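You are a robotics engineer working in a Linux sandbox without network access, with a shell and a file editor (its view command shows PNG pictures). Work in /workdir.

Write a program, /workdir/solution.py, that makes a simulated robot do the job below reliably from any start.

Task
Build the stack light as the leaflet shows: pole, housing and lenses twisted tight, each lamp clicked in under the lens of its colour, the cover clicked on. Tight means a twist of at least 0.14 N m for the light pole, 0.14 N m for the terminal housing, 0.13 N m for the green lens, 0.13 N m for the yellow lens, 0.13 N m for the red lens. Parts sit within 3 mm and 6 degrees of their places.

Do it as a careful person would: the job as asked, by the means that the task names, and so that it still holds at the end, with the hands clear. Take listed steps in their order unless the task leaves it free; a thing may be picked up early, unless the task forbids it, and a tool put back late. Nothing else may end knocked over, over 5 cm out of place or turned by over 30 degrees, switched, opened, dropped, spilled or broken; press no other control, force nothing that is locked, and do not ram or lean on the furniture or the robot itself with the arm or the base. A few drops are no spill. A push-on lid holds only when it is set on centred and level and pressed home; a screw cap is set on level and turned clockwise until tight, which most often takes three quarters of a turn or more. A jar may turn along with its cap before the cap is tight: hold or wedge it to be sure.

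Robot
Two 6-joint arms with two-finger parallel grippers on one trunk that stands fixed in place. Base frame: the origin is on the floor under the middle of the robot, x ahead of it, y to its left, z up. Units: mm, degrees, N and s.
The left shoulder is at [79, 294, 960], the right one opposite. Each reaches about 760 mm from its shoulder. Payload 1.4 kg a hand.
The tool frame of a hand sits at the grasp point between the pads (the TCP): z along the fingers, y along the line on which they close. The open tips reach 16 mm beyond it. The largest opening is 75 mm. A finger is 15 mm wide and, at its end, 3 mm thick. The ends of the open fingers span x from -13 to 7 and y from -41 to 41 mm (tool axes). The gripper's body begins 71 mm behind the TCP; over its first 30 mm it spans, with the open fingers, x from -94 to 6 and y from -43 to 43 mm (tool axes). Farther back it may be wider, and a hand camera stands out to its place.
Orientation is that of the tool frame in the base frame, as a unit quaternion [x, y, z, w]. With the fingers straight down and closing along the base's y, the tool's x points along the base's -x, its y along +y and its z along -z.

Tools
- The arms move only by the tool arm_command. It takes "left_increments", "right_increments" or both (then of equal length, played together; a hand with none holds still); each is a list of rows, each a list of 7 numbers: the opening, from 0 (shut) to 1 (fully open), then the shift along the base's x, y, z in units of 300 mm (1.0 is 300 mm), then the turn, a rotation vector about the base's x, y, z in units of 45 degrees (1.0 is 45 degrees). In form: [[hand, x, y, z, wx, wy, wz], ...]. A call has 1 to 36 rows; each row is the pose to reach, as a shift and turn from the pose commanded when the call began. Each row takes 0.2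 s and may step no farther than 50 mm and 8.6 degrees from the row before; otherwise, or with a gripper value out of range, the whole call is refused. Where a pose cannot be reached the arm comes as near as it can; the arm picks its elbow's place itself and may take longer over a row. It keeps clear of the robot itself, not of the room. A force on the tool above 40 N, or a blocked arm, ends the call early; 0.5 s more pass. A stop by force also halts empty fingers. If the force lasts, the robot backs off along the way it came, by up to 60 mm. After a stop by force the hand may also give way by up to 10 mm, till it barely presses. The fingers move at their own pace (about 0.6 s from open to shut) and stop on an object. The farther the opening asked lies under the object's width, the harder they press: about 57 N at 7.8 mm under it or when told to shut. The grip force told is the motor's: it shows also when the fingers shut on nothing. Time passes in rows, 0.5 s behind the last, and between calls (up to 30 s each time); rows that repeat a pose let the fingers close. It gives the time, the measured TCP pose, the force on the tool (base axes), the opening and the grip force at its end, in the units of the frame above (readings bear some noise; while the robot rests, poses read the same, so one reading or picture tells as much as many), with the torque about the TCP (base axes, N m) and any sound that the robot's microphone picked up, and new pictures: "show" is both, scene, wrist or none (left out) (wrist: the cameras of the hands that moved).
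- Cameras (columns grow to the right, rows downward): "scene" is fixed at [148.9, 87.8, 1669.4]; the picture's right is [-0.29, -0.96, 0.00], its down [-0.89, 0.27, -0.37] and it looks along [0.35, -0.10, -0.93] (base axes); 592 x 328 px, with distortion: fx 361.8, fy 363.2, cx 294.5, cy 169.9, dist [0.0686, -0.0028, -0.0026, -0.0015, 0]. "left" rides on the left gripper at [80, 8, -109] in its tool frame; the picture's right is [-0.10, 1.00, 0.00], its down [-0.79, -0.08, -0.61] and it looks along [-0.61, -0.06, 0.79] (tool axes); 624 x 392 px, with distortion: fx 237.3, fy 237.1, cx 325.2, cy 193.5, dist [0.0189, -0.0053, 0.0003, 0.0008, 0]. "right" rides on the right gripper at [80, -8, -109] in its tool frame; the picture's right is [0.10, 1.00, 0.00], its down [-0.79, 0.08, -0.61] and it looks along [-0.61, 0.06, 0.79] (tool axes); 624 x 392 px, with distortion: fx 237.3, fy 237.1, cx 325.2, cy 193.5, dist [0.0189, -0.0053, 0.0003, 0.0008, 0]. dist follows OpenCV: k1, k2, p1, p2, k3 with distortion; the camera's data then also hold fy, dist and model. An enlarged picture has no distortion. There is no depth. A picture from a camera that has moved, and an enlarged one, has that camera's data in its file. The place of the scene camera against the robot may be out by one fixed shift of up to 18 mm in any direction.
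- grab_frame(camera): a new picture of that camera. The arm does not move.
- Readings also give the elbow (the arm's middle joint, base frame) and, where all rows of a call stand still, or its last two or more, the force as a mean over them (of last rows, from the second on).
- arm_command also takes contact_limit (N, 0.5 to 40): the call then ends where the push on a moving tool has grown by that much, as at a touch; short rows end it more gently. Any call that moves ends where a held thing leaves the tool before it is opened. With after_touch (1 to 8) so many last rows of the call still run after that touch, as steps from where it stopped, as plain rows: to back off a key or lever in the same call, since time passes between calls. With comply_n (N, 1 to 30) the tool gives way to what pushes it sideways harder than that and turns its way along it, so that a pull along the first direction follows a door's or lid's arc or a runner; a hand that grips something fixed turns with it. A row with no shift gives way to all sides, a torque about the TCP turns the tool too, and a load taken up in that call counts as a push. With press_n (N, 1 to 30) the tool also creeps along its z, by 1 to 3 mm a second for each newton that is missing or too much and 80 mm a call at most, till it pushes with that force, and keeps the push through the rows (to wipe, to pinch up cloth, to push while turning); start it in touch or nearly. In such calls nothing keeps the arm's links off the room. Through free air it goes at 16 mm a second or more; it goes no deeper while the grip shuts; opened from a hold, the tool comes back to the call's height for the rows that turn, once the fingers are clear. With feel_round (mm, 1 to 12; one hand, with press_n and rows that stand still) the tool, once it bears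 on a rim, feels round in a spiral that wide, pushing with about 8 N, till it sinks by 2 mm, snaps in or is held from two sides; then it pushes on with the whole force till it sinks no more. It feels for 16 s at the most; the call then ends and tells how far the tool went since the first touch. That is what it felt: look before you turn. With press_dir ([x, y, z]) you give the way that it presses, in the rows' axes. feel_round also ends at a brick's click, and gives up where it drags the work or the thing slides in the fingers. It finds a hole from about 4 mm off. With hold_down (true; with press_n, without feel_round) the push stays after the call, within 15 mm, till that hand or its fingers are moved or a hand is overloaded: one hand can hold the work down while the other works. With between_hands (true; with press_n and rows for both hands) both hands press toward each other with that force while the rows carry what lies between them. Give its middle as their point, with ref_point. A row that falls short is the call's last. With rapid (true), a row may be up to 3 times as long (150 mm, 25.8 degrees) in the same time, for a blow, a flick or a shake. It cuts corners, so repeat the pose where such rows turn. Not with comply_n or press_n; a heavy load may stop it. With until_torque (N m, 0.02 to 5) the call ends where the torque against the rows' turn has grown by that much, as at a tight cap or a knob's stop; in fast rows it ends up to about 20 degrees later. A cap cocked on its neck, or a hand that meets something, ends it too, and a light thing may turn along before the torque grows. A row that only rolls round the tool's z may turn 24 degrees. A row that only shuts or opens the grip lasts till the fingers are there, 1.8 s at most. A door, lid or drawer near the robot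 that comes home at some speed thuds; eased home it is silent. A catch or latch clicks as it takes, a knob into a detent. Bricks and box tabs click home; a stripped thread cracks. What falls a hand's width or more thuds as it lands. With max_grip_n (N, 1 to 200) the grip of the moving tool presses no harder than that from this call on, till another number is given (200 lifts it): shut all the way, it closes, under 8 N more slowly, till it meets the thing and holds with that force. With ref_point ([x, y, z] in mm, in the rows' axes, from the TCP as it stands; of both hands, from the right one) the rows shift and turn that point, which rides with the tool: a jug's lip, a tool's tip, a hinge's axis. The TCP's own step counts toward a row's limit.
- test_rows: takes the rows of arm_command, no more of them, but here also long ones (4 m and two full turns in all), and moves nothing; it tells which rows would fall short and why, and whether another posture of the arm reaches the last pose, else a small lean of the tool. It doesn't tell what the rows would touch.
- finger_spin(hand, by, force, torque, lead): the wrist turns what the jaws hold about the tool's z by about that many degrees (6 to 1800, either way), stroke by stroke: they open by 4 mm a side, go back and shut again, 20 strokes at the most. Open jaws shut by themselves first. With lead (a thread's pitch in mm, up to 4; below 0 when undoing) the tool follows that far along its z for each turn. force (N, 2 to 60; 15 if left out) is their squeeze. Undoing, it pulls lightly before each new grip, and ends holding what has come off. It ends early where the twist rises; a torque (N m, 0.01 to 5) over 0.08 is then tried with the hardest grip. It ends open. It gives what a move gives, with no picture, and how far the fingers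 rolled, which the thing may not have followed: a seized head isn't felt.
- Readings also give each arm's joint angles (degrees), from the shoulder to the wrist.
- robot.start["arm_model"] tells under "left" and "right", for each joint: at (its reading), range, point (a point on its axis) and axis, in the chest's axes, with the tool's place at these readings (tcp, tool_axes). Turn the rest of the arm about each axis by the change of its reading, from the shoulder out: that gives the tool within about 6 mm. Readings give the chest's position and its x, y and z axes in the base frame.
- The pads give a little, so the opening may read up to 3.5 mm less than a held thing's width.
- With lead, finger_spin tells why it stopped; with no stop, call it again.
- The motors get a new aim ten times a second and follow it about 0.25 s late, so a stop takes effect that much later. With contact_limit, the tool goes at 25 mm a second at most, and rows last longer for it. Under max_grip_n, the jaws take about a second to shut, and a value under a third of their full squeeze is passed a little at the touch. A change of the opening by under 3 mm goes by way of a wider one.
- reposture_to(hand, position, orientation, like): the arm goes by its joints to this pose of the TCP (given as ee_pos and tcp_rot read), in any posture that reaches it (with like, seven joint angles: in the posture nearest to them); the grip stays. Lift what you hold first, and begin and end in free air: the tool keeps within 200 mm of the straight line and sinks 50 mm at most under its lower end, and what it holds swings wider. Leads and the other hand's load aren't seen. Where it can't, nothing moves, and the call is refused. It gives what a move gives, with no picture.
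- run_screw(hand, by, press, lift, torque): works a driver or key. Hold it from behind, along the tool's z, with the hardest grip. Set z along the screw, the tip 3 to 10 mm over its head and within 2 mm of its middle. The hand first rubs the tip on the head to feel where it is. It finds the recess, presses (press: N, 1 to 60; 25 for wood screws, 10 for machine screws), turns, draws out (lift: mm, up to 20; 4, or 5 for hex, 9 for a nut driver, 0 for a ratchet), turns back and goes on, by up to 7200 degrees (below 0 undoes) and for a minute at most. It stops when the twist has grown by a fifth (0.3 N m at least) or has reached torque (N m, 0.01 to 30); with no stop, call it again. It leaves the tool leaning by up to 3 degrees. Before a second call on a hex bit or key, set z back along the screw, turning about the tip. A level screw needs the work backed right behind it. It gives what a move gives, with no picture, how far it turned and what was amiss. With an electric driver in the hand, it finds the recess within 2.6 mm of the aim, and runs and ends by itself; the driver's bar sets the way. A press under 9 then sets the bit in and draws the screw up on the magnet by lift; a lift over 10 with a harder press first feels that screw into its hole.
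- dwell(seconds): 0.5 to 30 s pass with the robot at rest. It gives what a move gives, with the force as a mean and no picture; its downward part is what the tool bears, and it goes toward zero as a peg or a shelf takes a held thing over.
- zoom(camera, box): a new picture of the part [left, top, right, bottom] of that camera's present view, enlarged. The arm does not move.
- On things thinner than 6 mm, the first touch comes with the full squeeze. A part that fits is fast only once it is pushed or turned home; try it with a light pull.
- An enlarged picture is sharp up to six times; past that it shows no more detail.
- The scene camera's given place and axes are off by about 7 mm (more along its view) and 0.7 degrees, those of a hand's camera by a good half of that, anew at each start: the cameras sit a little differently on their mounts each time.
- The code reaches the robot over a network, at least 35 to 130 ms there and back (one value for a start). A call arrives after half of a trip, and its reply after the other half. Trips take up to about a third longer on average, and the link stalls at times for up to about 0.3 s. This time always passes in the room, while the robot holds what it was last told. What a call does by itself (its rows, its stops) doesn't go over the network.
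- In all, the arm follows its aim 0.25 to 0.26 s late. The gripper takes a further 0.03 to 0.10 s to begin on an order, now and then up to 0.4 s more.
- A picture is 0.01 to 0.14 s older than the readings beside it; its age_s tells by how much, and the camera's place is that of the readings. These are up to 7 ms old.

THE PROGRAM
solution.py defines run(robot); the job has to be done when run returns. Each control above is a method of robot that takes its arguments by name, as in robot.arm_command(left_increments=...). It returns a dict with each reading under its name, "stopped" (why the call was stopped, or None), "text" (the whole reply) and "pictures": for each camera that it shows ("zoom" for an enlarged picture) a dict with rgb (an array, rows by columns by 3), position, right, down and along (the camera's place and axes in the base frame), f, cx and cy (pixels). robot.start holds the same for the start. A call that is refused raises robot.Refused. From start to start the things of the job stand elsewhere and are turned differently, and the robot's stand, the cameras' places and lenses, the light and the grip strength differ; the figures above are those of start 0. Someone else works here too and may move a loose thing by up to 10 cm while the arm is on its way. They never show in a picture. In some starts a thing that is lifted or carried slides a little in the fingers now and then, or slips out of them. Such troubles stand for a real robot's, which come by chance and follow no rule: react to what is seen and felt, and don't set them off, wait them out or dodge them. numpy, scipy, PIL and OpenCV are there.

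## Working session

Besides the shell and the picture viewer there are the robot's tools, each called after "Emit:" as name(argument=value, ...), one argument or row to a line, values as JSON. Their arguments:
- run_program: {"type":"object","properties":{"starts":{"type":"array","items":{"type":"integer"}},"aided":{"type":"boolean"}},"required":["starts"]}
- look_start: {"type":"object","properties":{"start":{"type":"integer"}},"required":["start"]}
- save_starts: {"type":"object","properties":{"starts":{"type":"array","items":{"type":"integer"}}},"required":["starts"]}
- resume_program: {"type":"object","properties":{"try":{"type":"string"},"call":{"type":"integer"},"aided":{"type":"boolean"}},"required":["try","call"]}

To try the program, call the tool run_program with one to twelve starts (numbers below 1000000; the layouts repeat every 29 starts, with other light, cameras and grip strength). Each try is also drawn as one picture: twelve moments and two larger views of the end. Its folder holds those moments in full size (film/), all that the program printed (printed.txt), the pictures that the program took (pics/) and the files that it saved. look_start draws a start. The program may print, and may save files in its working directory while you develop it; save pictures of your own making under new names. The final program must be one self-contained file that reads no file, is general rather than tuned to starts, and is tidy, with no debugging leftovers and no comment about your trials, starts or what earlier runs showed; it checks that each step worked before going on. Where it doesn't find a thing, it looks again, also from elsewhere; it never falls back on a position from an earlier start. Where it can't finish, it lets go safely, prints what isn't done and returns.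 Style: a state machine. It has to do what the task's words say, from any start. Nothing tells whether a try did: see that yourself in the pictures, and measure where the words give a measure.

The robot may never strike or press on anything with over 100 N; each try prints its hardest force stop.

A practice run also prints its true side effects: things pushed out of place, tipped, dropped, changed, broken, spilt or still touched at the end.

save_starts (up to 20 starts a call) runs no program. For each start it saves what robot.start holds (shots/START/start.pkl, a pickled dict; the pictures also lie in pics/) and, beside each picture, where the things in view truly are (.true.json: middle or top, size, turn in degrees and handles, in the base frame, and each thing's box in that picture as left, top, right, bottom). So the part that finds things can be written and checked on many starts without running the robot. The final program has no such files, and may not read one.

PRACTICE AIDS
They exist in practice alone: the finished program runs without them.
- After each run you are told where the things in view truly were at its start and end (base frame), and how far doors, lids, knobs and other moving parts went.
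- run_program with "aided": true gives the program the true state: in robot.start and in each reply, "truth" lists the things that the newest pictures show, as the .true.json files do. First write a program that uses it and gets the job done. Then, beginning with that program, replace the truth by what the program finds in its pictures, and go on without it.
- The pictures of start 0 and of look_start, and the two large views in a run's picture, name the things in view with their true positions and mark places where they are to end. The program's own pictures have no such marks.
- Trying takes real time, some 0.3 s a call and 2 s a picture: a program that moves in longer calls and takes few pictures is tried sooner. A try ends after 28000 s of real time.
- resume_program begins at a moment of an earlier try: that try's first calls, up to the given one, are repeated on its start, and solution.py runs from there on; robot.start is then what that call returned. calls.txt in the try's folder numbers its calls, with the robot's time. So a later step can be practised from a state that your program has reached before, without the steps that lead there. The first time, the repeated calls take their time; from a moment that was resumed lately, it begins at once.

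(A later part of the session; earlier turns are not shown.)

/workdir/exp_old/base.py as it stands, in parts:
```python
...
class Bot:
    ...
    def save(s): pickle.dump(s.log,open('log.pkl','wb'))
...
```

```bash
cd /workdir; sed -n 1672,2112p solution.py
```

```text
# Tool poses of the left arm as bearing, reach, height, yaw and tilt; the right arm mirrors them.
PARK = (15, 280, CRUISE_Z, 0, 30)
SURVEY = [(-15, 320, 930, -60, 0), (-18, 380, 930, 0, 30), (-35, 430, 900, 10, 35), (-50, 300, 900, 0, -5),
          (-45, 330, 900, 70, 15), (-55, 280, 980, 50, 0), (-10, 280, 980, -25, 15), (0, 280, 950, 0, 10)]
HOME = 1.5  # a part that is home lies at most this far above its seat
TORQUE_MARGIN = 2  # how many times the asked twist the wrist must feel beyond its own friction


def station(arm, bearing, reach, z, yaw, tilt):
    side = SIDE[arm.hand]
    return arm.chain.solve(polar_pose(arm, side * bearing, reach, z, side * yaw, tilt))


class Skills:
    """The moves and looks that the states of the job are made of."""

    def __init__(self, robot):
        self.rig, self.planner = Rig(robot), None
        self.foot = self.rig.parts[0]
        self.torques = []  # felt while turning; the first ones, on the still loose pole, show the wrist's friction

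    def travel(self, arm, goal):
        way = self.planner.route(arm, goal)
        if way is None:
            raise Setback("no free way was found")
        arm.run_through(way, 35 if self.rig.held(arm) else 44)

    def park(self, arm):
        """Draw an arm back, after the other one if that bars its way."""
        def parked(each):
            return abs(each.posture() - station(each, *PARK)).max() < 3

        free = parked(arm) or self.planner.route(arm, station(arm, *PARK))
        for each in [arm] if free else [self.rig.other(arm), arm]:
            if not parked(each):
                self.travel(each, station(each, *PARK))

    def approach(self, arm, postures):
        """Go to the last of some postures, with the other arm clear of them all."""
        other = self.rig.other(arm)
        if (self.planner.clearance(other, [other.posture()], {}, partner=postures)[0] < 15
                or not self.planner.route(arm, postures[-1])):
            self.park(other)
        self.travel(arm, postures[-1])

    def watch(self, part, worker, postures, across):
        """Post the other arm where it sees the part's seat while the worker is in any of some postures."""
        arm = self.rig.other(worker)
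        posts = self.planner.posts(worker, self.rig.seat(part)[0], self.rig.layout(), postures, across)
        posture = self.planner.first_in_reach(arm, posts)
        if posture is None:
            raise Setback("no view of the light was found")
        self.travel(arm, posture)
        self.glance(arm, self.foot)
        self.check_kit()

    def glance(self, arm, part=None):
        """Take a wide picture, learn from it, and note the parts that are gone from their places."""
        rig, shot = self.rig, self.rig.shoot(arm)
        scores, layout = rig.track(shot, part), rig.layout()
        for each in layout:
            if each.holder is None and scores.get(each, 1) < Fit.MATCH and shot.vacant(each, layout):
                if rig.parts[1].holder is each:
                    spots = rig.middle(each) + box(range(-80, 81, 40), range(-80, 81, 40), [0])
                    rig.refit(shot, each, [(spot, UP) for spot in spots], 12)
                    raise Setback("the light has been moved")
                rig.lose(each)
        return shot

    def close_up(self, arm, part, below=0):
        """An enlarged picture of a part and of so much under it."""
        base, axis = self.rig.place(part)
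        spread = (-part.radius - 8 - below / 3, part.radius + 8 + below / 3)
        corners = box(spread, spread, (-below - part.height / 2, part.height / 2))
        return self.rig.shoot(arm, apply(pose(rot(lies(axis) * turn_between(UP, axis)), part.middle(base, axis)), corners))

    def examine(self, arm, part, below=0, hidden=0):
        """Look closely at a part; returns how well it matched, or hidden if it is out of sight."""
        return self.rig.track(self.close_up(arm, part, below), part).get(part, hidden)

    def vantages(self, point, rise):
        """For each arm that has one, the nearer first, a posture from which it looks down on a point."""
        for arm in self.rig.nearest(point):
            partner = [station(self.rig.other(arm), *PARK)]
            lookouts = self.planner.lookouts(arm, point, self.rig.layout(), partner, (rise, rise + 8, rise - 8))
            posture = self.planner.first_in_reach(arm, lookouts)
            if posture is not None:
                yield arm, posture

    def identify(self, part):
        """Go and see where and how a part rests on the table."""
        for arm, posture in itertools.islice(self.vantages(self.rig.middle(part), 40), 1):
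            self.approach(arm, [posture])
            self.rig.doubt(part, [5, 5, 0])
            self.rig.observe(self.rig.shoot(arm))
            self.rig.identify(self.close_up(arm, part, 25), part)

    def gauge(self, part):
        """Measure with both cameras how far a part is above its seat."""
        if max(self.examine(arm, part, 20 + self.rig.gap(part)[0]) for arm in self.rig.arms) < Fit.MATCH:
            raise Setback(f"the {part.name} is not seen at the light")
        return self.rig.gap(part)[0]

    def check_kit(self):
        for part in self.rig.parts:
            if not (part.found or part.sought):
                raise Setback(f"the {part.name} is gone from its place")

    def clasp(self, arm, width):
        before = arm.grip
        arm.set_grip(0)
        if not -4 < arm.opening - width < 1:
            arm.set_grip(before)
            raise Setback("the fingers missed the part")

    def offer(self, part, base, axis, gap):
        """The tool pose that has the held part gap mm above a place."""
        now, direction = self.rig.place(part)
        return shifted(turned(part.holder.tool(), turn_between(direction, axis), now), base + axis * gap - now)

    def swing(self, part, goal):
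        """The turns of the shoulder and the wrist that take the underside of the held part to a nearby point."""
        arm, joints, change = part.holder, np.flatnonzero(SHOULDER + WRIST), np.zeros(6)
        for _ in range(3):
            base = apply(arm.tool(arm.posture() + change), self.rig.belief[part][:3])
            levers = np.radians(arm.chain.levers(arm.posture() + change, base))[joints]
            change[joints] += np.linalg.solve(levers.T, goal - base)
        return change

    def insert(self, part):
        """Lower the held part into its mate. Friction holds all joints but those in use, which keeps the aim exact."""
        arm, rig = part.holder, self.rig
        lever = apart(rig.seat(part)[0], arm.chain.base)
        arm.settle(arm.need(self.offer(part, *rig.seat(part), part.overlap)) - SHOULDER * np.degrees(7 / lever), 2.5)
        for _ in range(4):
            self.gauge(part)
            seat, axis = rig.seat(part)
            change = self.swing(part, seat + axis * (part.overlap - 0.5))
            if np.linalg.norm(change * WRIST) < 0.16:
                break
            arm.settle(arm.posture() + change * WRIST, 0.4, WRIST)
        arm.run_through([arm.posture() + SHOULDER * (change + np.degrees(3.5 / lever))], 2)
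        arm.shake(arm.aim_for(arm.need(self.offer(part, *rig.seat(part), -1))), 0.1)
        arm.strain()
        rig.doubt(part, [0.3, 0, 0.3], 0.5)
        return rig.clicked or self.gauge(part) < part.overlap - 1.5

    def release(self, part, rest=None):
        """Let go of the part: on the table, where it is to rest with this axis, or else on the light."""
        arm, rig = part.holder, self.rig
        if rest is None:
            seat, axis = rig.seat(part)
            gap = 0 if part.fast else rig.gap(part)[0]
            rig.put(part, part.under, seat + axis * gap, axis, [0.3, 0.3, 1], 0.5)
        else:
            rig.rest(part, rig.middle(part), rest, 2)
        arm.let_go()
        arm.withdraw()

    def turn(self, part, stroke, press):
        """Grip the part on the light, turn it through one stroke and let go; returns whether it resisted as if tight."""
        arm, rig = stroke.arm, self.rig

        def hold(yaw):
            return arm.need(grip_pose(part, rig.place(part), yaw, stroke.tilt))

        now = stroke.first + wrap(heading(arm.tool()[:3, 1]) - stroke.first + 15) - 105
        arm.run_through([hold(yaw) for yaw in np.linspace(now, stroke.first, 12)], 20)
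        self.gauge(part)
        arm.settle(hold(stroke.first), 1.5)
        self.clasp(arm, part.width)
        arm.bear(press)
        start, middle = arm.tool(), rig.place(part)[0]
        for begin in range(0, round(stroke.first - stroke.last) - 29, 30):
            arm.follow([arm.need(turned(start, -UP * angle, middle)) for angle in np.linspace(begin, begin + 30, 5)])
            self.torques.append(-arm.torque @ arm.chain.forward(arm.q)[:3, 2])
            tight = self.torques[-1] - np.median(self.torques[:20]) > TORQUE_MARGIN * part.torque
            drift = apply(arm.tool() @ inverse(start), middle) - middle
            if tight or np.linalg.norm(drift[:2]) > 9:
                break
        arm.let_go()
        rig.drag(self.foot, drift)
        rig.doubt(part, [0, 0, 1])
        return tight


class Job(Skills):
    """The state machine: each state does one step, checks it and returns the next state."""
    PATIENCE = 24  # how often the plan may be made anew for one part

    def __init__(self, robot):
        super().__init__(robot)
        self.part, self.transfer, self.overview = self.foot, None, []

    def run(self, state):
        while state:
            try:
                state = state()
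            except Setback as setback:
                print(f"{state.__name__} ({self.part.name}): {setback}")
                state = {self.recover: self.plan, self.finish: None}.get(state, self.recover)

    def survey(self):
        """Look over the table with both hands' cameras, to find the parts, the free room and the arms' errors."""
        rig = self.rig
        shots = [Shot(arm, rig.robot.start["pictures"][arm.hand]) for arm in rig.arms]

        def visit(arm, view):
            with contextlib.suppress(Setback):
                arm.run_through([station(arm, *view)], 44)

        for arm in rig.arms:
            visit(arm, PARK)
        for arm, view in itertools.product(rig.arms, SURVEY + [PARK]):
            visit(arm, view)
            shots.append(rig.shoot(arm))
        rig.balance(shots)
        for arm in rig.arms:
            rig.calibrate(arm, shots)
        for tolerance in (7, 4, 3):
            rig.locate(shots, [UP], tolerance)
        self.planner, self.overview = Planner(rig, Space(rig, shots)), shots
        return self.plan

    def plan(self):
        """Decide what comes next."""
        rig, planner = self.rig, self.planner
        part = next((part for part in rig.parts if not part.fast), None)
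        if part is None:
            return self.finish
        planner.attempts, planner.cramped = planner.attempts + 1 if part is self.part else 1, False
        self.part, loaded = part, any(rig.held(arm) for arm in rig.arms)
        if planner.attempts > self.PATIENCE:
            return self.put_back if loaded and planner.attempts < 2 * self.PATIENCE else self.finish
        if not all(each.found or each.sought for each in rig.parts):
            return self.search
        if loaded:
            return self.put_back
        if not part.found:
            planner.attempts += 4  # searching again for the same part uses up patience faster
            return self.search
        return self.twist if part.holder else self.fetch

    def fetch(self):
        """Work out what to carry where, to bring the next part to its place or to make room there."""
        rig, planner, part = self.rig, self.planner, self.part
        if self.foot.fast or rig.parts[1].holder:
            planner.site = rig.place(self.foot)[0]
        elif planner.site is None or planner.daring() > 2:
            planner.choose_site()
        if part is self.foot and apart(rig.place(part)[0], planner.site) < 15:
            part.fast = True
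            return self.plan
        self.transfer = planner.next_transfer(part)
        if self.transfer is None and planner.daring():
            planner.cramped = True
            self.transfer = planner.next_transfer(part)
        if self.transfer is None:
            planner.cramped = False
            if part.holder is None:
                self.identify(part)
            raise Setback("no hand can get at it")
        self.overview = []
        return self.pick

    def put_back(self):
        """Find a spot for a part that is still in a hand; if there is no better one, where it came from."""
        rig, (part, pick, *_) = self.rig, self.transfer
        self.transfer = (self.planner.rehome(part, [pick], {**rig.layout(), part: rig.place(part)})
                         or Transfer(part, pick, pick, pick.place))
        return self.set_down

    def search(self):
        """Look for the missing parts. One that the survey overlooked is then taken off the map of foreign things."""
        rig, shots = self.rig, []
        missing = [part for part in rig.parts if not part.found]
        for arm, posture in self.search_postures(missing, shots):
            self.approach(arm, [posture])
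            shots.append(self.glance(arm))
            for part in rig.locate(shots, RESTS, 3):
                self.identify(part)
                if self.overview:
                    self.planner.space = Space(rig, self.overview)
            if all(part.found for part in rig.parts):
                return self.plan
        for part in missing:
            part.sought = True
        raise Setback("a part was not found")

    def search_postures(self, missing, shots):
        """Views of where some parts last were, then of all the table, then of what in the shots is most like them."""
        rig = self.rig
        for rise, place in itertools.product((54, 36), [rig.middle(part) for part in missing if part in rig.belief.slots]):
            yield from self.vantages(place, rise)
        for arm, (bearing, *view) in itertools.product(rig.arms, SURVEY):
            posture = station(arm, bearing + 8 * (self.planner.chance() - self.planner.chance()), *view)
            if self.planner.clearance(arm, [posture], rig.layout(), load=rig.held(arm))[0] > 20:
                yield arm, posture
        clues = [each for shot in shots for part in missing if not part.found for each in shot.sighted.get(part, [])]
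        for clue in sorted(clues, key=lambda each: -each.score)[:3]:
            yield from self.vantages(clue.middle, 45)

    def pick(self):
        """Take a part from the table."""
        rig, part, (arm, yaw, tilt, _, width, _, postures) = self.rig, self.transfer.part, self.transfer.pick
        expected = rig.middle(part)

        def hold(lift=0.0):
            return shifted(grip_pose(part, rig.place(part), yaw, tilt), UP * lift)

        self.park(rig.other(arm))
        arm.grip = self.planner.opening(width)
        self.travel(arm, postures[-1])
        rig.doubt(part, [2, 2, 0])
        self.glance(arm, part)
        self.check_kit()
        depth = 2 * expected[2] - TABLE_Z - apply(hold(), TIP)[2]
        for lift in (depth + 14, 0, 0, 0):
            if self.examine(arm, part, hidden=1) < Fit.MATCH / 2:
                rig.lose(part)
            self.check_kit()
            if apart(rig.middle(part), expected) > 10:
                raise Setback(f"the {part.name} has moved")
            miss = np.linalg.norm((arm.tool() - hold())[:3, 3])
            if miss < 2.5:
                break
            if miss > 10:
                arm.move(hold(lift))
            arm.settle(arm.need(hold(lift)), 2 + lift * (arm.grip - width) / 120)
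        self.clasp(arm, width)
        rig.take(part, arm)
        arm.withdraw(part.weight)
        if arm.opening < width - 5:
            raise Setback(f"the {part.name} has slipped in the fingers")
        return self.set_down if self.transfer.place else self.set_on

    def carry(self):
        """Bring the held part over its destination, and see how it lies in the fingers there."""
        part, (arm, *_, postures) = self.transfer.part, self.transfer.drop
        self.approach(arm, postures)
        self.rig.doubt(part, [0.7, 0.1, 0.7], 1.5, 2)
        self.glance(arm, part)
        self.check_kit()
        self.examine(arm, part)

    def set_down(self):
        """Set the held part down on a free spot of the table."""
        part, arm, place = self.transfer.part, self.transfer.drop.arm, self.transfer.place
        self.carry()
        arm.move(self.offer(part, *place, 10))
        self.glance(arm, part)
        arm.settle(arm.need(self.offer(part, *place, 8)), 8 if part.weight > HEAVY else 3)
        arm.move(self.offer(part, *place, -3), 2)
        self.release(part, place[1])
        if self.examine(arm, part) < Fit.MATCH:
            self.rig.lose(part)
        elif self.planner.daring():
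            self.identify(part)
        return self.plan

    def set_on(self):
        """Set the held part on the light, centred and level."""
        rig, part, (arm, yaw, *_, postures) = self.rig, self.part, self.transfer.drop
        rig.doubt(self.foot, [2, 2, 0])
        self.carry()
        self.watch(part, arm, postures, yaw)
        rig.clicked = False
        for _ in range(4):
            arm.move(self.offer(part, *rig.seat(part), part.overlap + 12), 7)
            self.gauge(part)
            if self.insert(part):
                break
        else:
            raise Setback("it did not go onto its seat")
        if not part.torque:
            return self.press
        self.release(part)
        return self.twist

    def press(self):
        """Push a lamp or the cover until it has clicked home."""
        rig, part, arm = self.rig, self.part, self.part.holder
        for force in (8, 15, 22):
            arm.push(force)
            if rig.clicked:
                break
        else:
            raise Setback("it did not click")
        part.fast = True
        self.release(part)
        if max(self.examine(each, part, 20) for each in rig.arms) < Fit.MATCH / 2:
            rig.lose(part)
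        return self.plan

    def twist(self):
        """Turn a threaded part clockwise, stroke by stroke, until it is down on its seat and tight."""
        rig, part = self.rig, self.part
        stroke = self.planner.stroke(part, rig.place(part)[0], rig.layout())
        if stroke is None:
            return self.fetch
        arm, yaw = stroke.arm, (stroke.first + stroke.last) / 2
        postures = stroke.postures + [arm.need(arm.above(grip_pose(part, rig.place(part), yaw, stroke.tilt)))]
        arm.grip = opening_for(part.width)
        self.approach(arm, postures)
        self.watch(part, arm, postures, None)
        self.glance(arm, self.foot)
        self.gauge(part)
        arm.move(grip_pose(part, rig.place(part), yaw, stroke.tilt))
        tight = any(self.turn(part, stroke, press) for press in [6] * 5 + [8, 10, 12, 12])
        arm.withdraw()
        part.fast = self.gauge(part) < HOME and tight
        return self.plan

    def recover(self):
        """After a setback: note what the hands still hold, let go of all else, and draw them up."""
        rig = self.rig
        for arm in rig.arms:
            if rig.held(arm) and arm.opening < 5:
                rig.lose(rig.held(arm))
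            part = rig.held(arm)
            if not part and arm.grip == 0:
                arm.let_go()
            if self.planner.clearance(arm, [arm.posture()], rig.layout(), arm.opening, part)[0] < 20:
                arm.withdraw(part.weight if part else 0)
        if self.planner.daring():
            self.park(rig.arms[self.planner.attempts % 2])
        return self.plan

    def finish(self):
        """Tell what isn't done, and draw both hands clear."""
        missing = [part.name for part in self.rig.parts if not part.fast]
        print("Not done: " + ", ".join(missing) if missing else "The stack light is built.")
        for arm in self.rig.arms * 2:
            with contextlib.suppress(Setback):
                self.park(arm)


def run(robot):
    job = Job(robot)
    job.run(job.survey)
```

Emit:
run_program(
  starts=[1092,1093,1094,1095,1096,1097,1098,1099,1100,1101,1102,1103],
)

```text
start 1092: the program ran to its end; ended at 1611 s after 785 calls; force stops 0; side effects: none; picture: runs/045_start1092/film.png
truly, at the start (base frame, mm): light foot middle [593.0, 49.0, 754.0], turned -55.0 degrees; light pole middle [484.0, 65.0, 769.0], turned -46.0 degrees; terminal housing middle [398.0, -93.0, 760.0], turned -30.0 degrees; green lamp insert middle [380.0, -23.0, 757.0], turned -19.0 degrees; green lens middle [556.0, -144.0, 766.0], turned 147.0 degrees; yellow lamp insert middle [558.0, -37.0, 757.0], turned 81.0 degrees; yellow lens middle [381.0, 181.0, 766.0], turned 151.0 degrees; red lamp insert middle [505.0, -114.0, 757.0], turned -157.0 degrees; red lens middle [439.0, 109.0, 766.0], turned -147.0 degrees; top cover middle [467.0, 0.0, 747.0], turned 130.0 degrees; guard post middle [222.0, 249.0, 755.0], turned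 -45.0 degrees; lamp holder middle [488.0, -184.0, 747.0], turned -45.0 degrees; guard post middle [169.0, 292.0, 755.0], turned -45.0 degrees; guard post middle [117.0, 336.0, 755.0], turned -45.0 degrees; stack light leaflet middle [646.0, 287.0, 873.0], turned -43.0 degrees
truly, at the end (base frame, mm): light foot middle [296.0, 113.0, 754.0], turned 156.0 degrees; light pole middle [296.0, 113.0, 790.0], turned -178.0 degrees; terminal housing middle [296.0, 113.0, 830.0], turned -112.0 degrees; green lens middle [296.0, 113.0, 871.0], turned 12.0 degrees; yellow lens middle [296.0, 113.0, 917.0], turned 7.0 degrees; red lens middle [296.0, 113.0, 963.0], turned 88.0 degrees; top cover middle [296.0, 113.0, 991.0], turned 128.0 degrees; guard post middle [222.0, 249.0, 755.0], turned -45.0 degrees; guard post middle [169.0, 292.0, 755.0], turned -45.0 degrees; guard post middle [117.0, 336.0, 755.0], turned -45.0 degrees; lamp holder middle [488.0, -184.0, 747.0], turned -45.0 degrees; stack light leaflet middle [646.0, 287.0, 873.0], turned -43.0 degrees
The stack light is built.

start 1093: the program ran to its end; ended at 1675 s after 826 calls; force stops 0; side effects: none; picture: runs/045_start1093/film.png
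truly, at the start (base frame, mm): light foot middle [533.0, 51.0, 754.0], turned -132.0 degrees; light pole middle [398.0, 199.0, 769.0], turned 8.0 degrees; terminal housing middle [559.0, 186.0, 760.0], turned -153.0 degrees; green lamp insert middle [677.0, -92.0, 757.0], turned -158.0 degrees; green lens middle [441.0, -249.0, 766.0], turned 169.0 degrees; yellow lamp insert middle [604.0, -62.0, 757.0], turned 145.0 degrees; yellow lens middle [540.0, 294.0, 766.0], turned 13.0 degrees; red lamp insert middle [524.0, -125.0, 757.0], turned -75.0 degrees; red lens middle [688.0, 11.0, 766.0], turned 17.0 degrees; top cover middle [659.0, 180.0, 747.0], turned -102.0 degrees; lamp holder middle [465.0, -125.0, 747.0], turned -90.0 degrees; guard post middle [582.0, 369.0, 755.0], turned -90.0 degrees; guard post middle [576.0, 437.0, 755.0], turned -90.0 degrees; guard post middle [570.0, 505.0, 755.0], turned -90.0 degrees
truly, at the end (base frame, mm): light foot middle [412.0, 315.0, 754.0], turned 155.0 degrees; light pole middle [412.0, 315.0, 790.0], turned -73.0 degrees; terminal housing middle [412.0, 315.0, 830.0], turned 125.0 degrees; green lens middle [412.0, 315.0, 871.0], turned 79.0 degrees; yellow lens middle [412.0, 315.0, 917.0], turned 177.0 degrees; red lens middle [412.0, 315.0, 963.0], turned -120.0 degrees; top cover middle [412.0, 315.0, 991.0], turned -88.0 degrees; guard post middle [582.0, 369.0, 755.0], turned -90.0 degrees; guard post middle [576.0, 437.0, 755.0], turned -90.0 degrees; guard post middle [570.0, 505.0, 755.0], turned -90.0 degrees; lamp holder middle [465.0, -125.0, 747.0], turned -90.0 degrees
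set_down (light foot): stopped in row 7 (left hand): the held thing left the tool; the commanded pose is now the measured one
The stack light is built.

start 1094: the program ran to its end; ended at 1363 s after 686 calls; force stops 0; side effects: none; picture: runs/045_start1094/film.png
truly, at the start (base frame, mm): light foot middle [699.0, -31.0, 754.0], turned -120.0 degrees; light pole middle [529.0, 92.0, 769.0], turned 35.0 degrees; terminal housing middle [412.0, 233.0, 760.0], turned 129.0 degrees; green lamp insert middle [469.0, 90.0, 757.0], turned -161.0 degrees; green lens middle [314.0, 35.0, 766.0], turned 175.0 degrees; yellow lamp insert middle [517.0, 144.0, 757.0], turned -112.0 degrees; yellow lens middle [362.0, 153.0, 766.0], turned 164.0 degrees; red lamp insert middle [217.0, 118.0, 757.0], turned -175.0 degrees; red lens middle [601.0, 31.0, 766.0], turned 174.0 degrees; top cover middle [413.0, -12.0, 747.0], turned -177.0 degrees; guard post middle [222.0, 319.0, 755.0], turned -45.0 degrees; lamp holder middle [488.0, -113.0, 747.0], turned -45.0 degrees; guard post middle [169.0, 363.0, 755.0], turned -45.0 degrees; guard post middle [117.0, 407.0, 755.0], turned -45.0 degrees; stack light leaflet middle [604.0, 373.0, 873.0], turned -53.0 degrees
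truly, at the end (base frame, mm): light foot middle [332.0, 287.0, 754.0], turned 167.0 degrees; green lens middle [332.0, 287.0, 871.0], turned 52.0 degrees; yellow lens middle [332.0, 287.0, 917.0], turned 48.0 degrees; red lens middle [332.0, 287.0, 963.0], turned 83.0 degrees; top cover middle [332.0, 287.0, 991.0], turned -137.0 degrees; guard post middle [222.0, 319.0, 755.0], turned -45.0 degrees; stack light leaflet middle [604.0, 373.0, 873.0], turned -53.0 degrees; guard post middle [117.0, 407.0, 755.0], turned -45.0 degrees; lamp holder middle [488.0, -113.0, 747.0], turned -45.0 degrees
The stack light is built.

start 1095: the program ran to its end; ended at 1630 s after 765 calls; force stops 0; side effects: none; picture: runs/045_start1095/film.png
truly, at the start (base frame, mm): light foot middle [297.0, 71.0, 754.0], turned -47.0 degrees; light pole middle [396.0, 265.0, 769.0], turned 151.0 degrees; terminal housing middle [393.0, 166.0, 760.0], turned -118.0 degrees; green lamp insert middle [687.0, 20.0, 757.0], turned 98.0 degrees; green lens middle [655.0, -80.0, 766.0], turned -59.0 degrees; yellow lamp insert middle [307.0, -59.0, 757.0], turned -38.0 degrees; yellow lens middle [434.0, 92.0, 766.0], turned -73.0 degrees; red lamp insert middle [544.0, -37.0, 757.0], turned 42.0 degrees; red lens middle [529.0, 73.0, 766.0], turned -133.0 degrees; top cover middle [307.0, 338.0, 747.0], turned -46.0 degrees; lamp holder middle [453.0, -78.0, 747.0], turned -45.0 degrees; guard post middle [186.0, 355.0, 755.0], turned -45.0 degrees; guard post middle [134.0, 398.0, 755.0], turned -45.0 degrees; stack light leaflet middle [579.0, 349.0, 873.0], turned -60.0 degrees
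truly, at the end (base frame, mm): light foot middle [298.0, 71.0, 754.0], turned -149.0 degrees; light pole middle [298.0, 71.0, 790.0], turned -1.0 degrees; green lens middle [298.0, 71.0, 871.0], turned 174.0 degrees; yellow lens middle [298.0, 71.0, 917.0], turned 133.0 degrees; red lens middle [298.0, 71.0, 963.0], turned 94.0 degrees; top cover middle [298.0, 71.0, 991.0], turned -134.0 degrees; stack light leaflet middle [579.0, 349.0, 873.0], turned -60.0 degrees; guard post middle [186.0, 355.0, 755.0], turned -45.0 degrees; lamp holder middle [453.0, -78.0, 747.0], turned -45.0 degrees
pick (terminal housing): the terminal housing is gone from its place
The stack light is built.

start 1096: the program ran to its end; ended at 1549 s after 735 calls; force stops 0; side effects: none; picture: runs/045_start1096/film.png
truly, at the start (base frame, mm): light foot middle [579.0, -66.0, 754.0], turned -129.0 degrees; light pole middle [340.0, 111.0, 769.0], turned 157.0 degrees; terminal housing middle [444.0, -23.0, 760.0], turned 69.0 degrees; green lamp insert middle [549.0, 14.0, 757.0], turned 177.0 degrees; green lens middle [711.0, -190.0, 766.0], turned -137.0 degrees; yellow lamp insert middle [318.0, -18.0, 757.0], turned -34.0 degrees; yellow lens middle [420.0, 232.0, 766.0], turned -54.0 degrees; red lamp insert middle [482.0, 180.0, 757.0], turned -29.0 degrees; red lens middle [375.0, -132.0, 766.0], turned -30.0 degrees; top cover middle [268.0, 178.0, 747.0], turned -116.0 degrees; lamp holder middle [488.0, -184.0, 747.0], turned -45.0 degrees; bench guard leaflet middle [180.0, 731.0, 873.0], turned -45.0 degrees; guard post middle [169.0, 292.0, 755.0], turned -45.0 degrees; guard post middle [222.0, 249.0, 755.0], turned -45.0 degrees
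truly, at the end (base frame, mm): green lens middle [389.0, 351.0, 871.0], turned 122.0 degrees; yellow lens middle [389.0, 351.0, 917.0], turned -174.0 degrees; red lens middle [389.0, 351.0, 963.0], turned -82.0 degrees; top cover middle [389.0, 351.0, 991.0], turned -41.0 degrees; guard post middle [222.0, 249.0, 755.0], turned -45.0 degrees; guard post middle [169.0, 292.0, 755.0], turned -45.0 degrees; lamp holder middle [488.0, -184.0, 747.0], turned -45.0 degrees
The stack light is built.

start 1097: the program ran to its end; ended at 1492 s after 734 calls; force stops 0; side effects: none; picture: runs/045_start1097/film.png
truly, at the start (base frame, mm): light foot middle [491.0, 85.0, 754.0], turned 48.0 degrees; light pole middle [291.0, 114.0, 769.0], turned 12.0 degrees; terminal housing middle [355.0, 41.0, 760.0], turned -158.0 degrees; green lamp insert middle [496.0, -51.0, 757.0], turned -122.0 degrees; green lens middle [573.0, -30.0, 766.0], turned -57.0 degrees; yellow lamp insert middle [435.0, -130.0, 757.0], turned 172.0 degrees; yellow lens middle [317.0, 369.0, 766.0], turned 31.0 degrees; red lamp insert middle [347.0, -65.0, 757.0], turned -157.0 degrees; red lens middle [627.0, 57.0, 766.0], turned 26.0 degrees; top cover middle [401.0, 135.0, 747.0], turned -146.0 degrees; lamp holder middle [453.0, -78.0, 747.0], turned -45.0 degrees; guard post middle [134.0, 398.0, 755.0], turned -45.0 degrees; stack light leaflet middle [671.0, 252.0, 873.0], turned -50.0 degrees
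truly, at the end (base frame, mm): light foot middle [343.0, 224.0, 754.0], turned -56.0 degrees; light pole middle [343.0, 224.0, 790.0], turned -70.0 degrees; terminal housing middle [343.0, 224.0, 830.0], turned 131.0 degrees; green lens middle [343.0, 224.0, 871.0], turned 155.0 degrees; yellow lens middle [343.0, 224.0, 917.0], turned -164.0 degrees; red lens middle [343.0, 224.0, 963.0], turned -80.0 degrees; top cover middle [343.0, 224.0, 991.0], turned -135.0 degrees; guard post middle [134.0, 398.0, 755.0], turned -45.0 degrees; stack light leaflet middle [671.0, 252.0, 873.0], turned -50.0 degrees; lamp holder middle [453.0, -78.0, 747.0], turned -45.0 degrees
The stack light is built.

start 1098: the program ran to its end; ended at 1569 s after 765 calls; force stops 0; side effects: none; picture: runs/045_start1098/film.png
truly, at the start (base frame, mm): light foot middle [474.0, 60.0, 754.0], turned -63.0 degrees; light pole middle [492.0, 179.0, 769.0], turned -75.0 degrees; terminal housing middle [397.0, 137.0, 760.0], turned -122.0 degrees; green lamp insert middle [338.0, 102.0, 757.0], turned 65.0 degrees; green lens middle [555.0, 124.0, 766.0], turned 135.0 degrees; yellow lamp insert middle [609.0, -25.0, 757.0], turned -116.0 degrees; yellow lens middle [388.0, -61.0, 766.0], turned -34.0 degrees; red lamp insert middle [398.0, -186.0, 757.0], turned 63.0 degrees; red lens middle [524.0, -84.0, 766.0], turned -178.0 degrees; top cover middle [318.0, 179.0, 747.0], turned 42.0 degrees; guard post middle [222.0, 249.0, 755.0], turned -45.0 degrees; lamp holder middle [488.0, -184.0, 747.0], turned -45.0 degrees; stack light leaflet middle [693.0, 187.0, 873.0], turned -46.0 degrees
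truly, at the end (base frame, mm): light foot middle [387.0, 366.0, 754.0], turned -109.0 degrees; terminal housing middle [387.0, 366.0, 830.0], turned -172.0 degrees; green lens middle [387.0, 366.0, 871.0], turned 41.0 degrees; yellow lens middle [387.0, 366.0, 917.0], turned -114.0 degrees; red lens middle [387.0, 366.0, 963.0], turned 119.0 degrees; top cover middle [387.0, 366.0, 991.0], turned 89.0 degrees; guard post middle [222.0, 249.0, 755.0], turned -45.0 degrees; lamp holder middle [488.0, -184.0, 747.0], turned -45.0 degrees
set_down (light foot): no free way was found
set_down (light foot): stopped in row 10 (left hand): the held thing left the tool; the commanded pose is now the measured one
The stack light is built.

start 1099: the program ran to its end; ended at 1600 s after 782 calls; force stops 0; side effects: none; picture: runs/045_start1099/film.png
truly, at the start (base frame, mm): light foot middle [489.0, 70.0, 754.0], turned -46.0 degrees; light pole middle [521.0, -63.0, 769.0], turned -147.0 degrees; terminal housing middle [350.0, -30.0, 760.0], turned -13.0 degrees; green lamp insert middle [380.0, 69.0, 757.0], turned -176.0 degrees; green lens middle [567.0, 10.0, 766.0], turned -173.0 degrees; yellow lamp insert middle [693.0, -72.0, 757.0], turned 80.0 degrees; yellow lens middle [398.0, 146.0, 766.0], turned 79.0 degrees; red lamp insert middle [409.0, 26.0, 757.0], turned -176.0 degrees; red lens middle [670.0, 55.0, 766.0], turned -133.0 degrees; top cover middle [352.0, 248.0, 747.0], turned -117.0 degrees; lamp holder middle [488.0, -113.0, 747.0], turned -45.0 degrees; guard post middle [222.0, 319.0, 755.0], turned -45.0 degrees; guard post middle [169.0, 363.0, 755.0], turned -45.0 degrees; guard post middle [117.0, 407.0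, 755.0], turned -45.0 degrees; stack light leaflet middle [637.0, 339.0, 873.0], turned -50.0 degrees
truly, at the end (base frame, mm): light foot middle [300.0, 122.0, 754.0], turned -164.0 degrees; terminal housing middle [300.0, 122.0, 830.0], turned -97.0 degrees; green lens middle [300.0, 122.0, 871.0], turned 15.0 degrees; yellow lens middle [300.0, 122.0, 917.0], turned -73.0 degrees; red lens middle [300.0, 122.0, 963.0], turned 133.0 degrees; top cover middle [300.0, 122.0, 991.0], turned -143.0 degrees; guard post middle [222.0, 319.0, 755.0], turned -45.0 degrees; guard post middle [169.0, 363.0, 755.0], turned -45.0 degrees; guard post middle [117.0, 407.0, 755.0], turned -45.0 degrees; stack light leaflet middle [637.0, 339.0, 873.0], turned -50.0 degrees; lamp holder middle [488.0, -113.0, 747.0], turned -45.0 degrees
set_on (green lamp): the yellow lens is gone from its place
The stack light is built.

start 1100: the program ran to its end; ended at 1645 s after 801 calls; force stops 0; side effects: none; picture: runs/045_start1100/film.png
truly, at the start (base frame, mm): light foot middle [634.0, -64.0, 754.0], turned -31.0 degrees; light pole middle [410.0, 87.0, 769.0], turned -14.0 degrees; terminal housing middle [442.0, -13.0, 760.0], turned -44.0 degrees; green lamp insert middle [310.0, 73.0, 757.0], turned 168.0 degrees; green lens middle [548.0, -138.0, 766.0], turned 22.0 degrees; yellow lamp insert middle [470.0, -234.0, 757.0], turned -176.0 degrees; yellow lens middle [346.0, 144.0, 766.0], turned 120.0 degrees; red lamp insert middle [503.0, 116.0, 757.0], turned 94.0 degrees; red lens middle [438.0, 173.0, 766.0], turned -14.0 degrees; top cover middle [246.0, 104.0, 747.0], turned -121.0 degrees; lamp holder middle [417.0, -113.0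, 747.0], turned -45.0 degrees; stack light leaflet middle [661.0, 214.0, 873.0], turned -39.0 degrees
truly, at the end (base frame, mm): light foot middle [348.0, 370.0, 754.0], turned -73.0 degrees; light pole middle [348.0, 370.0, 790.0], turned -80.0 degrees; terminal housing middle [348.0, 370.0, 830.0], turned -83.0 degrees; green lens middle [348.0, 370.0, 871.0], turned -57.0 degrees; yellow lens middle [348.0, 370.0, 917.0], turned 21.0 degrees; red lens middle [348.0, 370.0, 963.0], turned -97.0 degrees; top cover middle [348.0, 370.0, 991.0], turned -48.0 degrees; lamp holder middle [417.0, -113.0, 747.0], turned -45.0 degrees; stack light leaflet middle [661.0, 214.0, 873.0], turned -39.0 degrees
The stack light is built.

start 1101: the program ran to its end; ended at 1601 s after 778 calls; force stops 0; side effects: none; picture: runs/045_start1101/film.png
truly, at the start (base frame, mm): light foot middle [350.0, 61.0, 754.0], turned -126.0 degrees; light pole middle [378.0, 176.0, 769.0], turned 122.0 degrees; terminal housing middle [338.0, -94.0, 760.0], turned 24.0 degrees; green lamp insert middle [463.0, -24.0, 757.0], turned -84.0 degrees; green lens middle [566.0, -129.0, 766.0], turned 126.0 degrees; yellow lamp insert middle [417.0, -152.0, 757.0], turned -133.0 degrees; yellow lens middle [403.0, -235.0, 766.0], turned -98.0 degrees; red lamp insert middle [730.0, -109.0, 757.0], turned 82.0 degrees; red lens middle [677.0, 23.0, 766.0], turned -102.0 degrees; top cover middle [552.0, 134.0, 747.0], turned -2.0 degrees; guard post middle [152.0, 301.0, 755.0], turned -45.0 degrees; guard post middle [205.0, 257.0, 755.0], turned -45.0 degrees; bench guard leaflet middle [215.0, 696.0, 873.0], turned -45.0 degrees; guard post middle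 [257.0, 213.0, 755.0], turned -45.0 degrees; lamp holder middle [523.0, -219.0, 747.0], turned -45.0 degrees
truly, at the end (base frame, mm): light foot middle [317.0, 93.0, 754.0], turned 129.0 degrees; light pole middle [317.0, 93.0, 790.0], turned -1.0 degrees; terminal housing middle [317.0, 93.0, 830.0], turned -55.0 degrees; green lens middle [317.0, 93.0, 871.0], turned -2.0 degrees; yellow lens middle [317.0, 93.0, 917.0], turned 132.0 degrees; red lens middle [317.0, 93.0, 963.0], turned 139.0 degrees; top cover middle [317.0, 93.0, 991.0], turned -10.0 degrees; guard post middle [205.0, 257.0, 755.0], turned -45.0 degrees; guard post middle [257.0, 213.0, 755.0], turned -45.0 degrees; lamp holder middle [523.0, -219.0, 747.0], turned -45.0 degrees; bench guard leaflet middle [215.0, 696.0, 873.0], turned -45.0 degrees; stack light leaflet middle [681.0, 252.0, 873.0], turned -43.0 degrees
The stack light is built.

start 1102: the program ran to its end; ended at 1286 s after 664 calls; force stops 0; side effects: none; picture: runs/045_start1102/film.png
truly, at the start (base frame, mm): light foot middle [333.0, 150.0, 754.0], turned -127.0 degrees; light pole middle [416.0, 37.0, 769.0], turned 146.0 degrees; terminal housing middle [272.0, 39.0, 760.0], turned 48.0 degrees; green lamp insert middle [599.0, 5.0, 757.0], turned -161.0 degrees; green lens middle [633.0, -168.0, 766.0], turned -116.0 degrees; yellow lamp insert middle [511.0, 44.0, 757.0], turned 166.0 degrees; yellow lens middle [357.0, -22.0, 766.0], turned 17.0 degrees; red lamp insert middle [610.0, 109.0, 757.0], turned -72.0 degrees; red lens middle [522.0, -34.0, 766.0], turned -120.0 degrees; top cover middle [371.0, 268.0, 747.0], turned 165.0 degrees; lamp holder middle [488.0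, -113.0, 747.0], turned -45.0 degrees; guard post middle [222.0, 319.0, 755.0], turned -45.0 degrees; guard post middle [169.0, 363.0, 755.0], turned -45.0 degrees; guard post middle [117.0, 407.0, 755.0], turned -45.0 degrees
truly, at the end (base frame, mm): light foot middle [330.0, 157.0, 754.0], turned 131.0 degrees; terminal housing middle [330.0, 157.0, 830.0], turned -16.0 degrees; green lens middle [330.0, 157.0, 871.0], turned 158.0 degrees; yellow lens middle [330.0, 157.0, 917.0], turned -105.0 degrees; red lens middle [330.0, 157.0, 963.0], turned 131.0 degrees; top cover middle [330.0, 157.0, 991.0], turned 143.0 degrees; guard post middle [222.0, 319.0, 755.0], turned -45.0 degrees; guard post middle [169.0, 363.0, 755.0], turned -45.0 degrees; guard post middle [117.0, 407.0, 755.0], turned -45.0 degrees; lamp holder middle [488.0, -113.0, 747.0], turned -45.0 degrees
The stack light is built.

start 1103: the program ran to its end; ended at 1597 s after 782 calls; force stops 0; side effects: none; picture: runs/045_start1103/film.png
truly, at the start (base frame, mm): light foot middle [525.0, 235.0, 754.0], turned -31.0 degrees; light pole middle [685.0, 162.0, 769.0], turned -52.0 degrees; terminal housing middle [387.0, 97.0, 760.0], turned 49.0 degrees; green lamp insert middle [533.0, 94.0, 757.0], turned -31.0 degrees; green lens middle [536.0, -185.0, 766.0], turned -18.0 degrees; yellow lamp insert middle [602.0, -62.0, 757.0], turned -36.0 degrees; yellow lens middle [491.0, 52.0, 766.0], turned 74.0 degrees; red lamp insert middle [360.0, 219.0, 757.0], turned 59.0 degrees; red lens middle [564.0, -15.0, 766.0], turned 157.0 degrees; top cover middle [429.0, 347.0, 747.0], turned 117.0 degrees; guard post middle [292.0, 319.0, 755.0], turned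 -45.0 degrees; guard post middle [240.0, 363.0, 755.0], turned -45.0 degrees; guard post middle [188.0, 407.0, 755.0], turned -45.0 degrees
truly, at the end (base frame, mm): light foot middle [295.0, 111.0, 754.0], turned -171.0 degrees; light pole middle [295.0, 111.0, 790.0], turned 158.0 degrees; terminal housing middle [295.0, 111.0, 830.0], turned -53.0 degrees; green lens middle [295.0, 111.0, 871.0], turned -152.0 degrees; yellow lens middle [295.0, 111.0, 917.0], turned -75.0 degrees; red lens middle [295.0, 111.0, 963.0], turned 59.0 degrees; top cover middle [295.0, 111.0, 991.0], turned 71.0 degrees; guard post middle [292.0, 319.0, 755.0], turned -45.0 degrees
The stack light is built.
```

```bash
cd /workdir; cp solution.py dev/final045.py; ls runs/045_start1093; head -c 700 runs/045_start1093/calls.txt; echo; cat dev/ev.py | head -50
```

```text
calls.txt
film
film.png
pics
printed.txt
solution.py
1 3.2 s arm_command
2 7.0 s arm_command
3 11.3 s arm_command
4 11.4 s grab_frame
5 15.3 s arm_command
6 15.4 s grab_frame
7 17.8 s arm_command
8 17.9 s grab_frame
9 20.7 s arm_command
10 20.8 s grab_frame
11 25.5 s arm_command
12 25.6 s grab_frame
13 28.4 s arm_command
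14 28.4 s grab_frame
15 31.8 s arm_command
16 31.9 s grab_frame
17 34.2 s arm_command
18 34.3 s grab_frame
19 36.6 s arm_command
20 36.7 s grab_frame
21 41.0 s arm_command
22 41.1 s grab_frame
23 45.0 s arm_command
24 45.1 s grab_frame
25 47.4 s arm_command
26 47.5 s grab_frame
27 50.4 s arm_command
28 50.5 s grab_frame
29 55.2 s arm_command
30 55.3 s grab_frame
31 58.0 s arm_command
32 58.1 s grab_frame
33 61.4 s arm_command

import sys,glob,re
for d in sorted(glob.glob(f'/workdir/runs/{sys.argv[1]}*'),key=lambda d:int(d.split('start')[1])):
    L=open(d+'/log.txt').read().split('\n');print('==',d[14:],L[-2][:60]);st='';lo='';snd=''
    for i,l in enumerate(L):
        w=l.split()
        if 'STATE' in l: st=w[3]+' '+w[4]
        if ' obs ' in l: lo=l
        if 'heard' in l: snd+=f" {w[0]}:{st[:2]}{st[-1]}:{re.search('heard: ([a-z, ]*)',l)[1]}"
        if 'JUMP' in l: print('  ',st,l[:100])
        if 'PRINT' in l and 'built' not in l and 'Not done' not in l:
            q=re.findall(r'\w\?\[[^]]*\]t\d+',L[i+1]);print('  ',w[0],st,l.split('): ',1)[-1][:60].replace(' from its place',''),'|',' '.join(lo.split()[3:])[:60] if 'gone' in l or 'seen' in l else re.sub('.*can: ','',L[i-1])[:90] if 'REPLY' in L[i-1] and 'reach' in l else '',*q)
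    print('   sounds',snd)
```

View /workdir/runs/045_start1093/film.png

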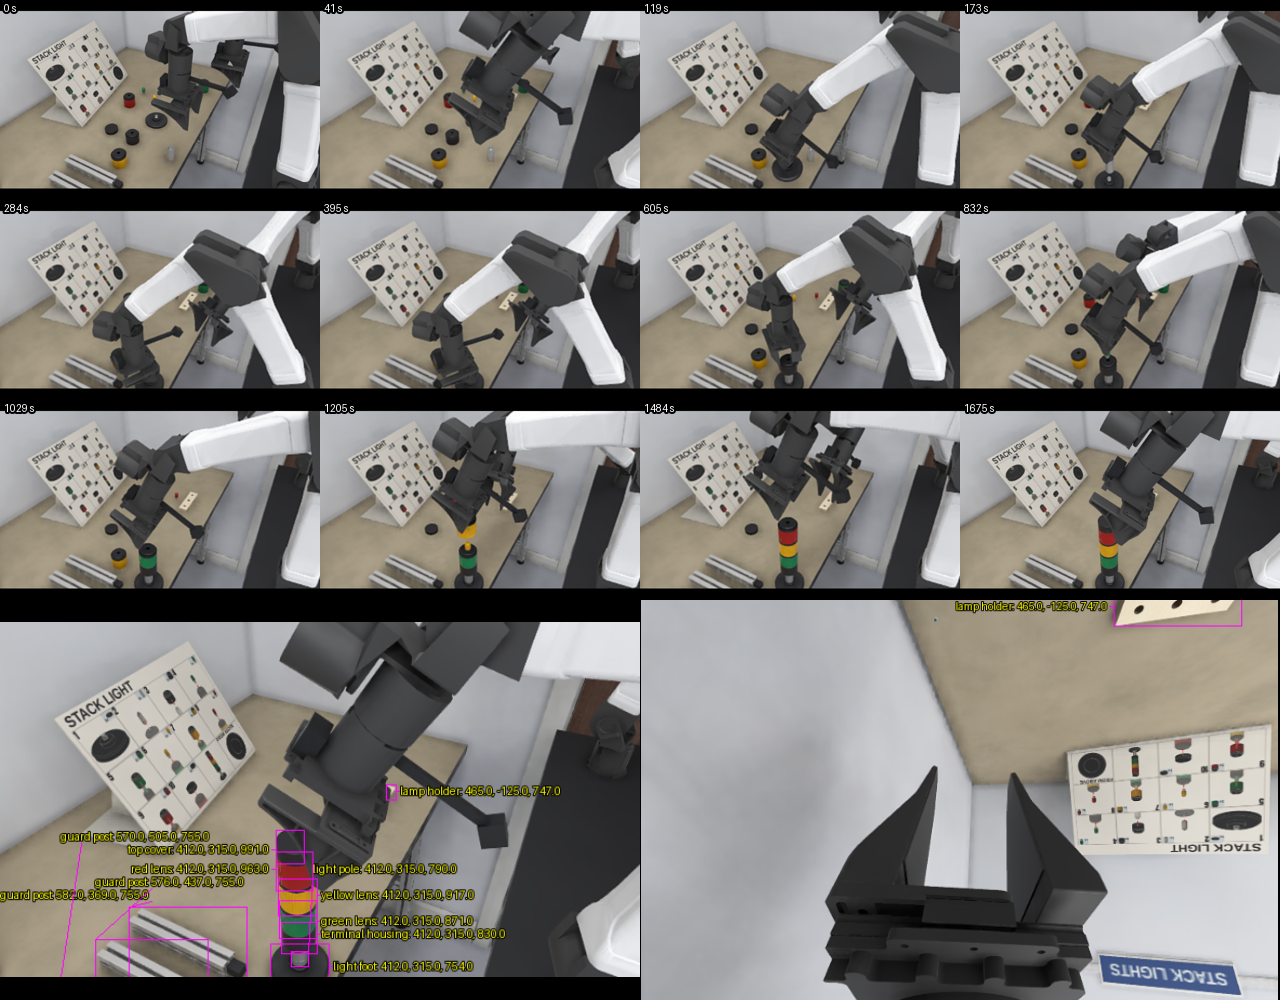

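View /workdir/runs/045_start1098/film.png

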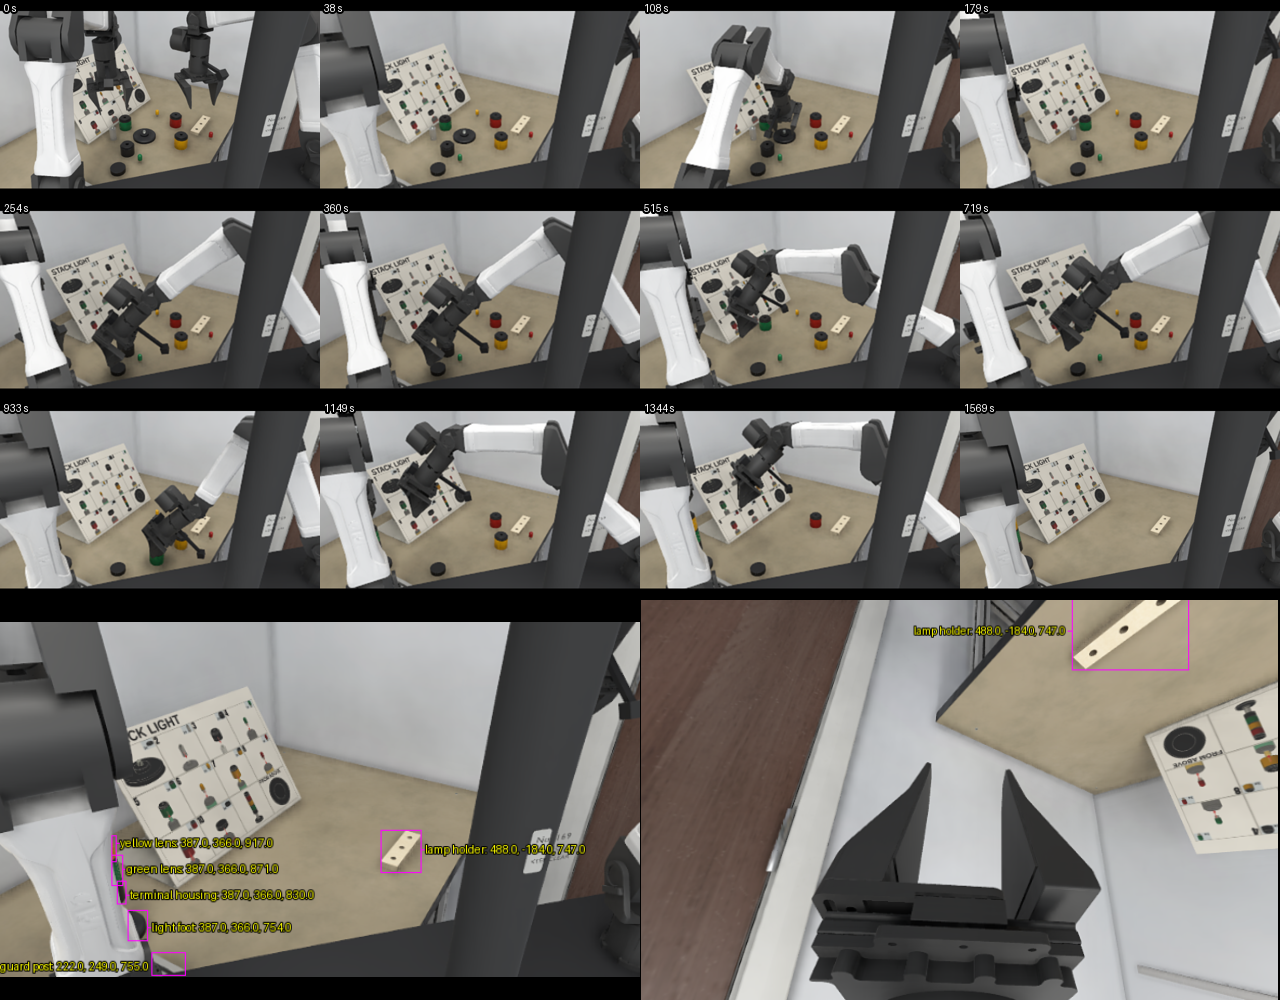

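```bash
cd /workdir; cmp solution.py runs/045_start1103/solution.py && echo "same file as tried"; grep -nE "open\(|imwrite|pickle|truth|trace" solution.py; python3 - <<'P'
import glob,os
from PIL import Image,ImageDraw
sheet=Image.new('RGB',(4*468,3*294))
for k,d in enumerate(sorted(glob.glob('runs/045_*'))):
    f=[p for p in sorted(glob.glob(d+'/pics/*.png'),key=os.path.getmtime) if 'zoom' not in p][-1]
    im=Image.open(f).convert('RGB').rotate(180).resize((468,294)); ImageDraw.Draw(im).text((4,4),d[-4:]+' '+os.path.basename(f),fill='yellow')
    sheet.paste(im,(k%4*468,k//4*294))
sheet.save('dev/end045.png')
P
```

```text
same file as tried
```

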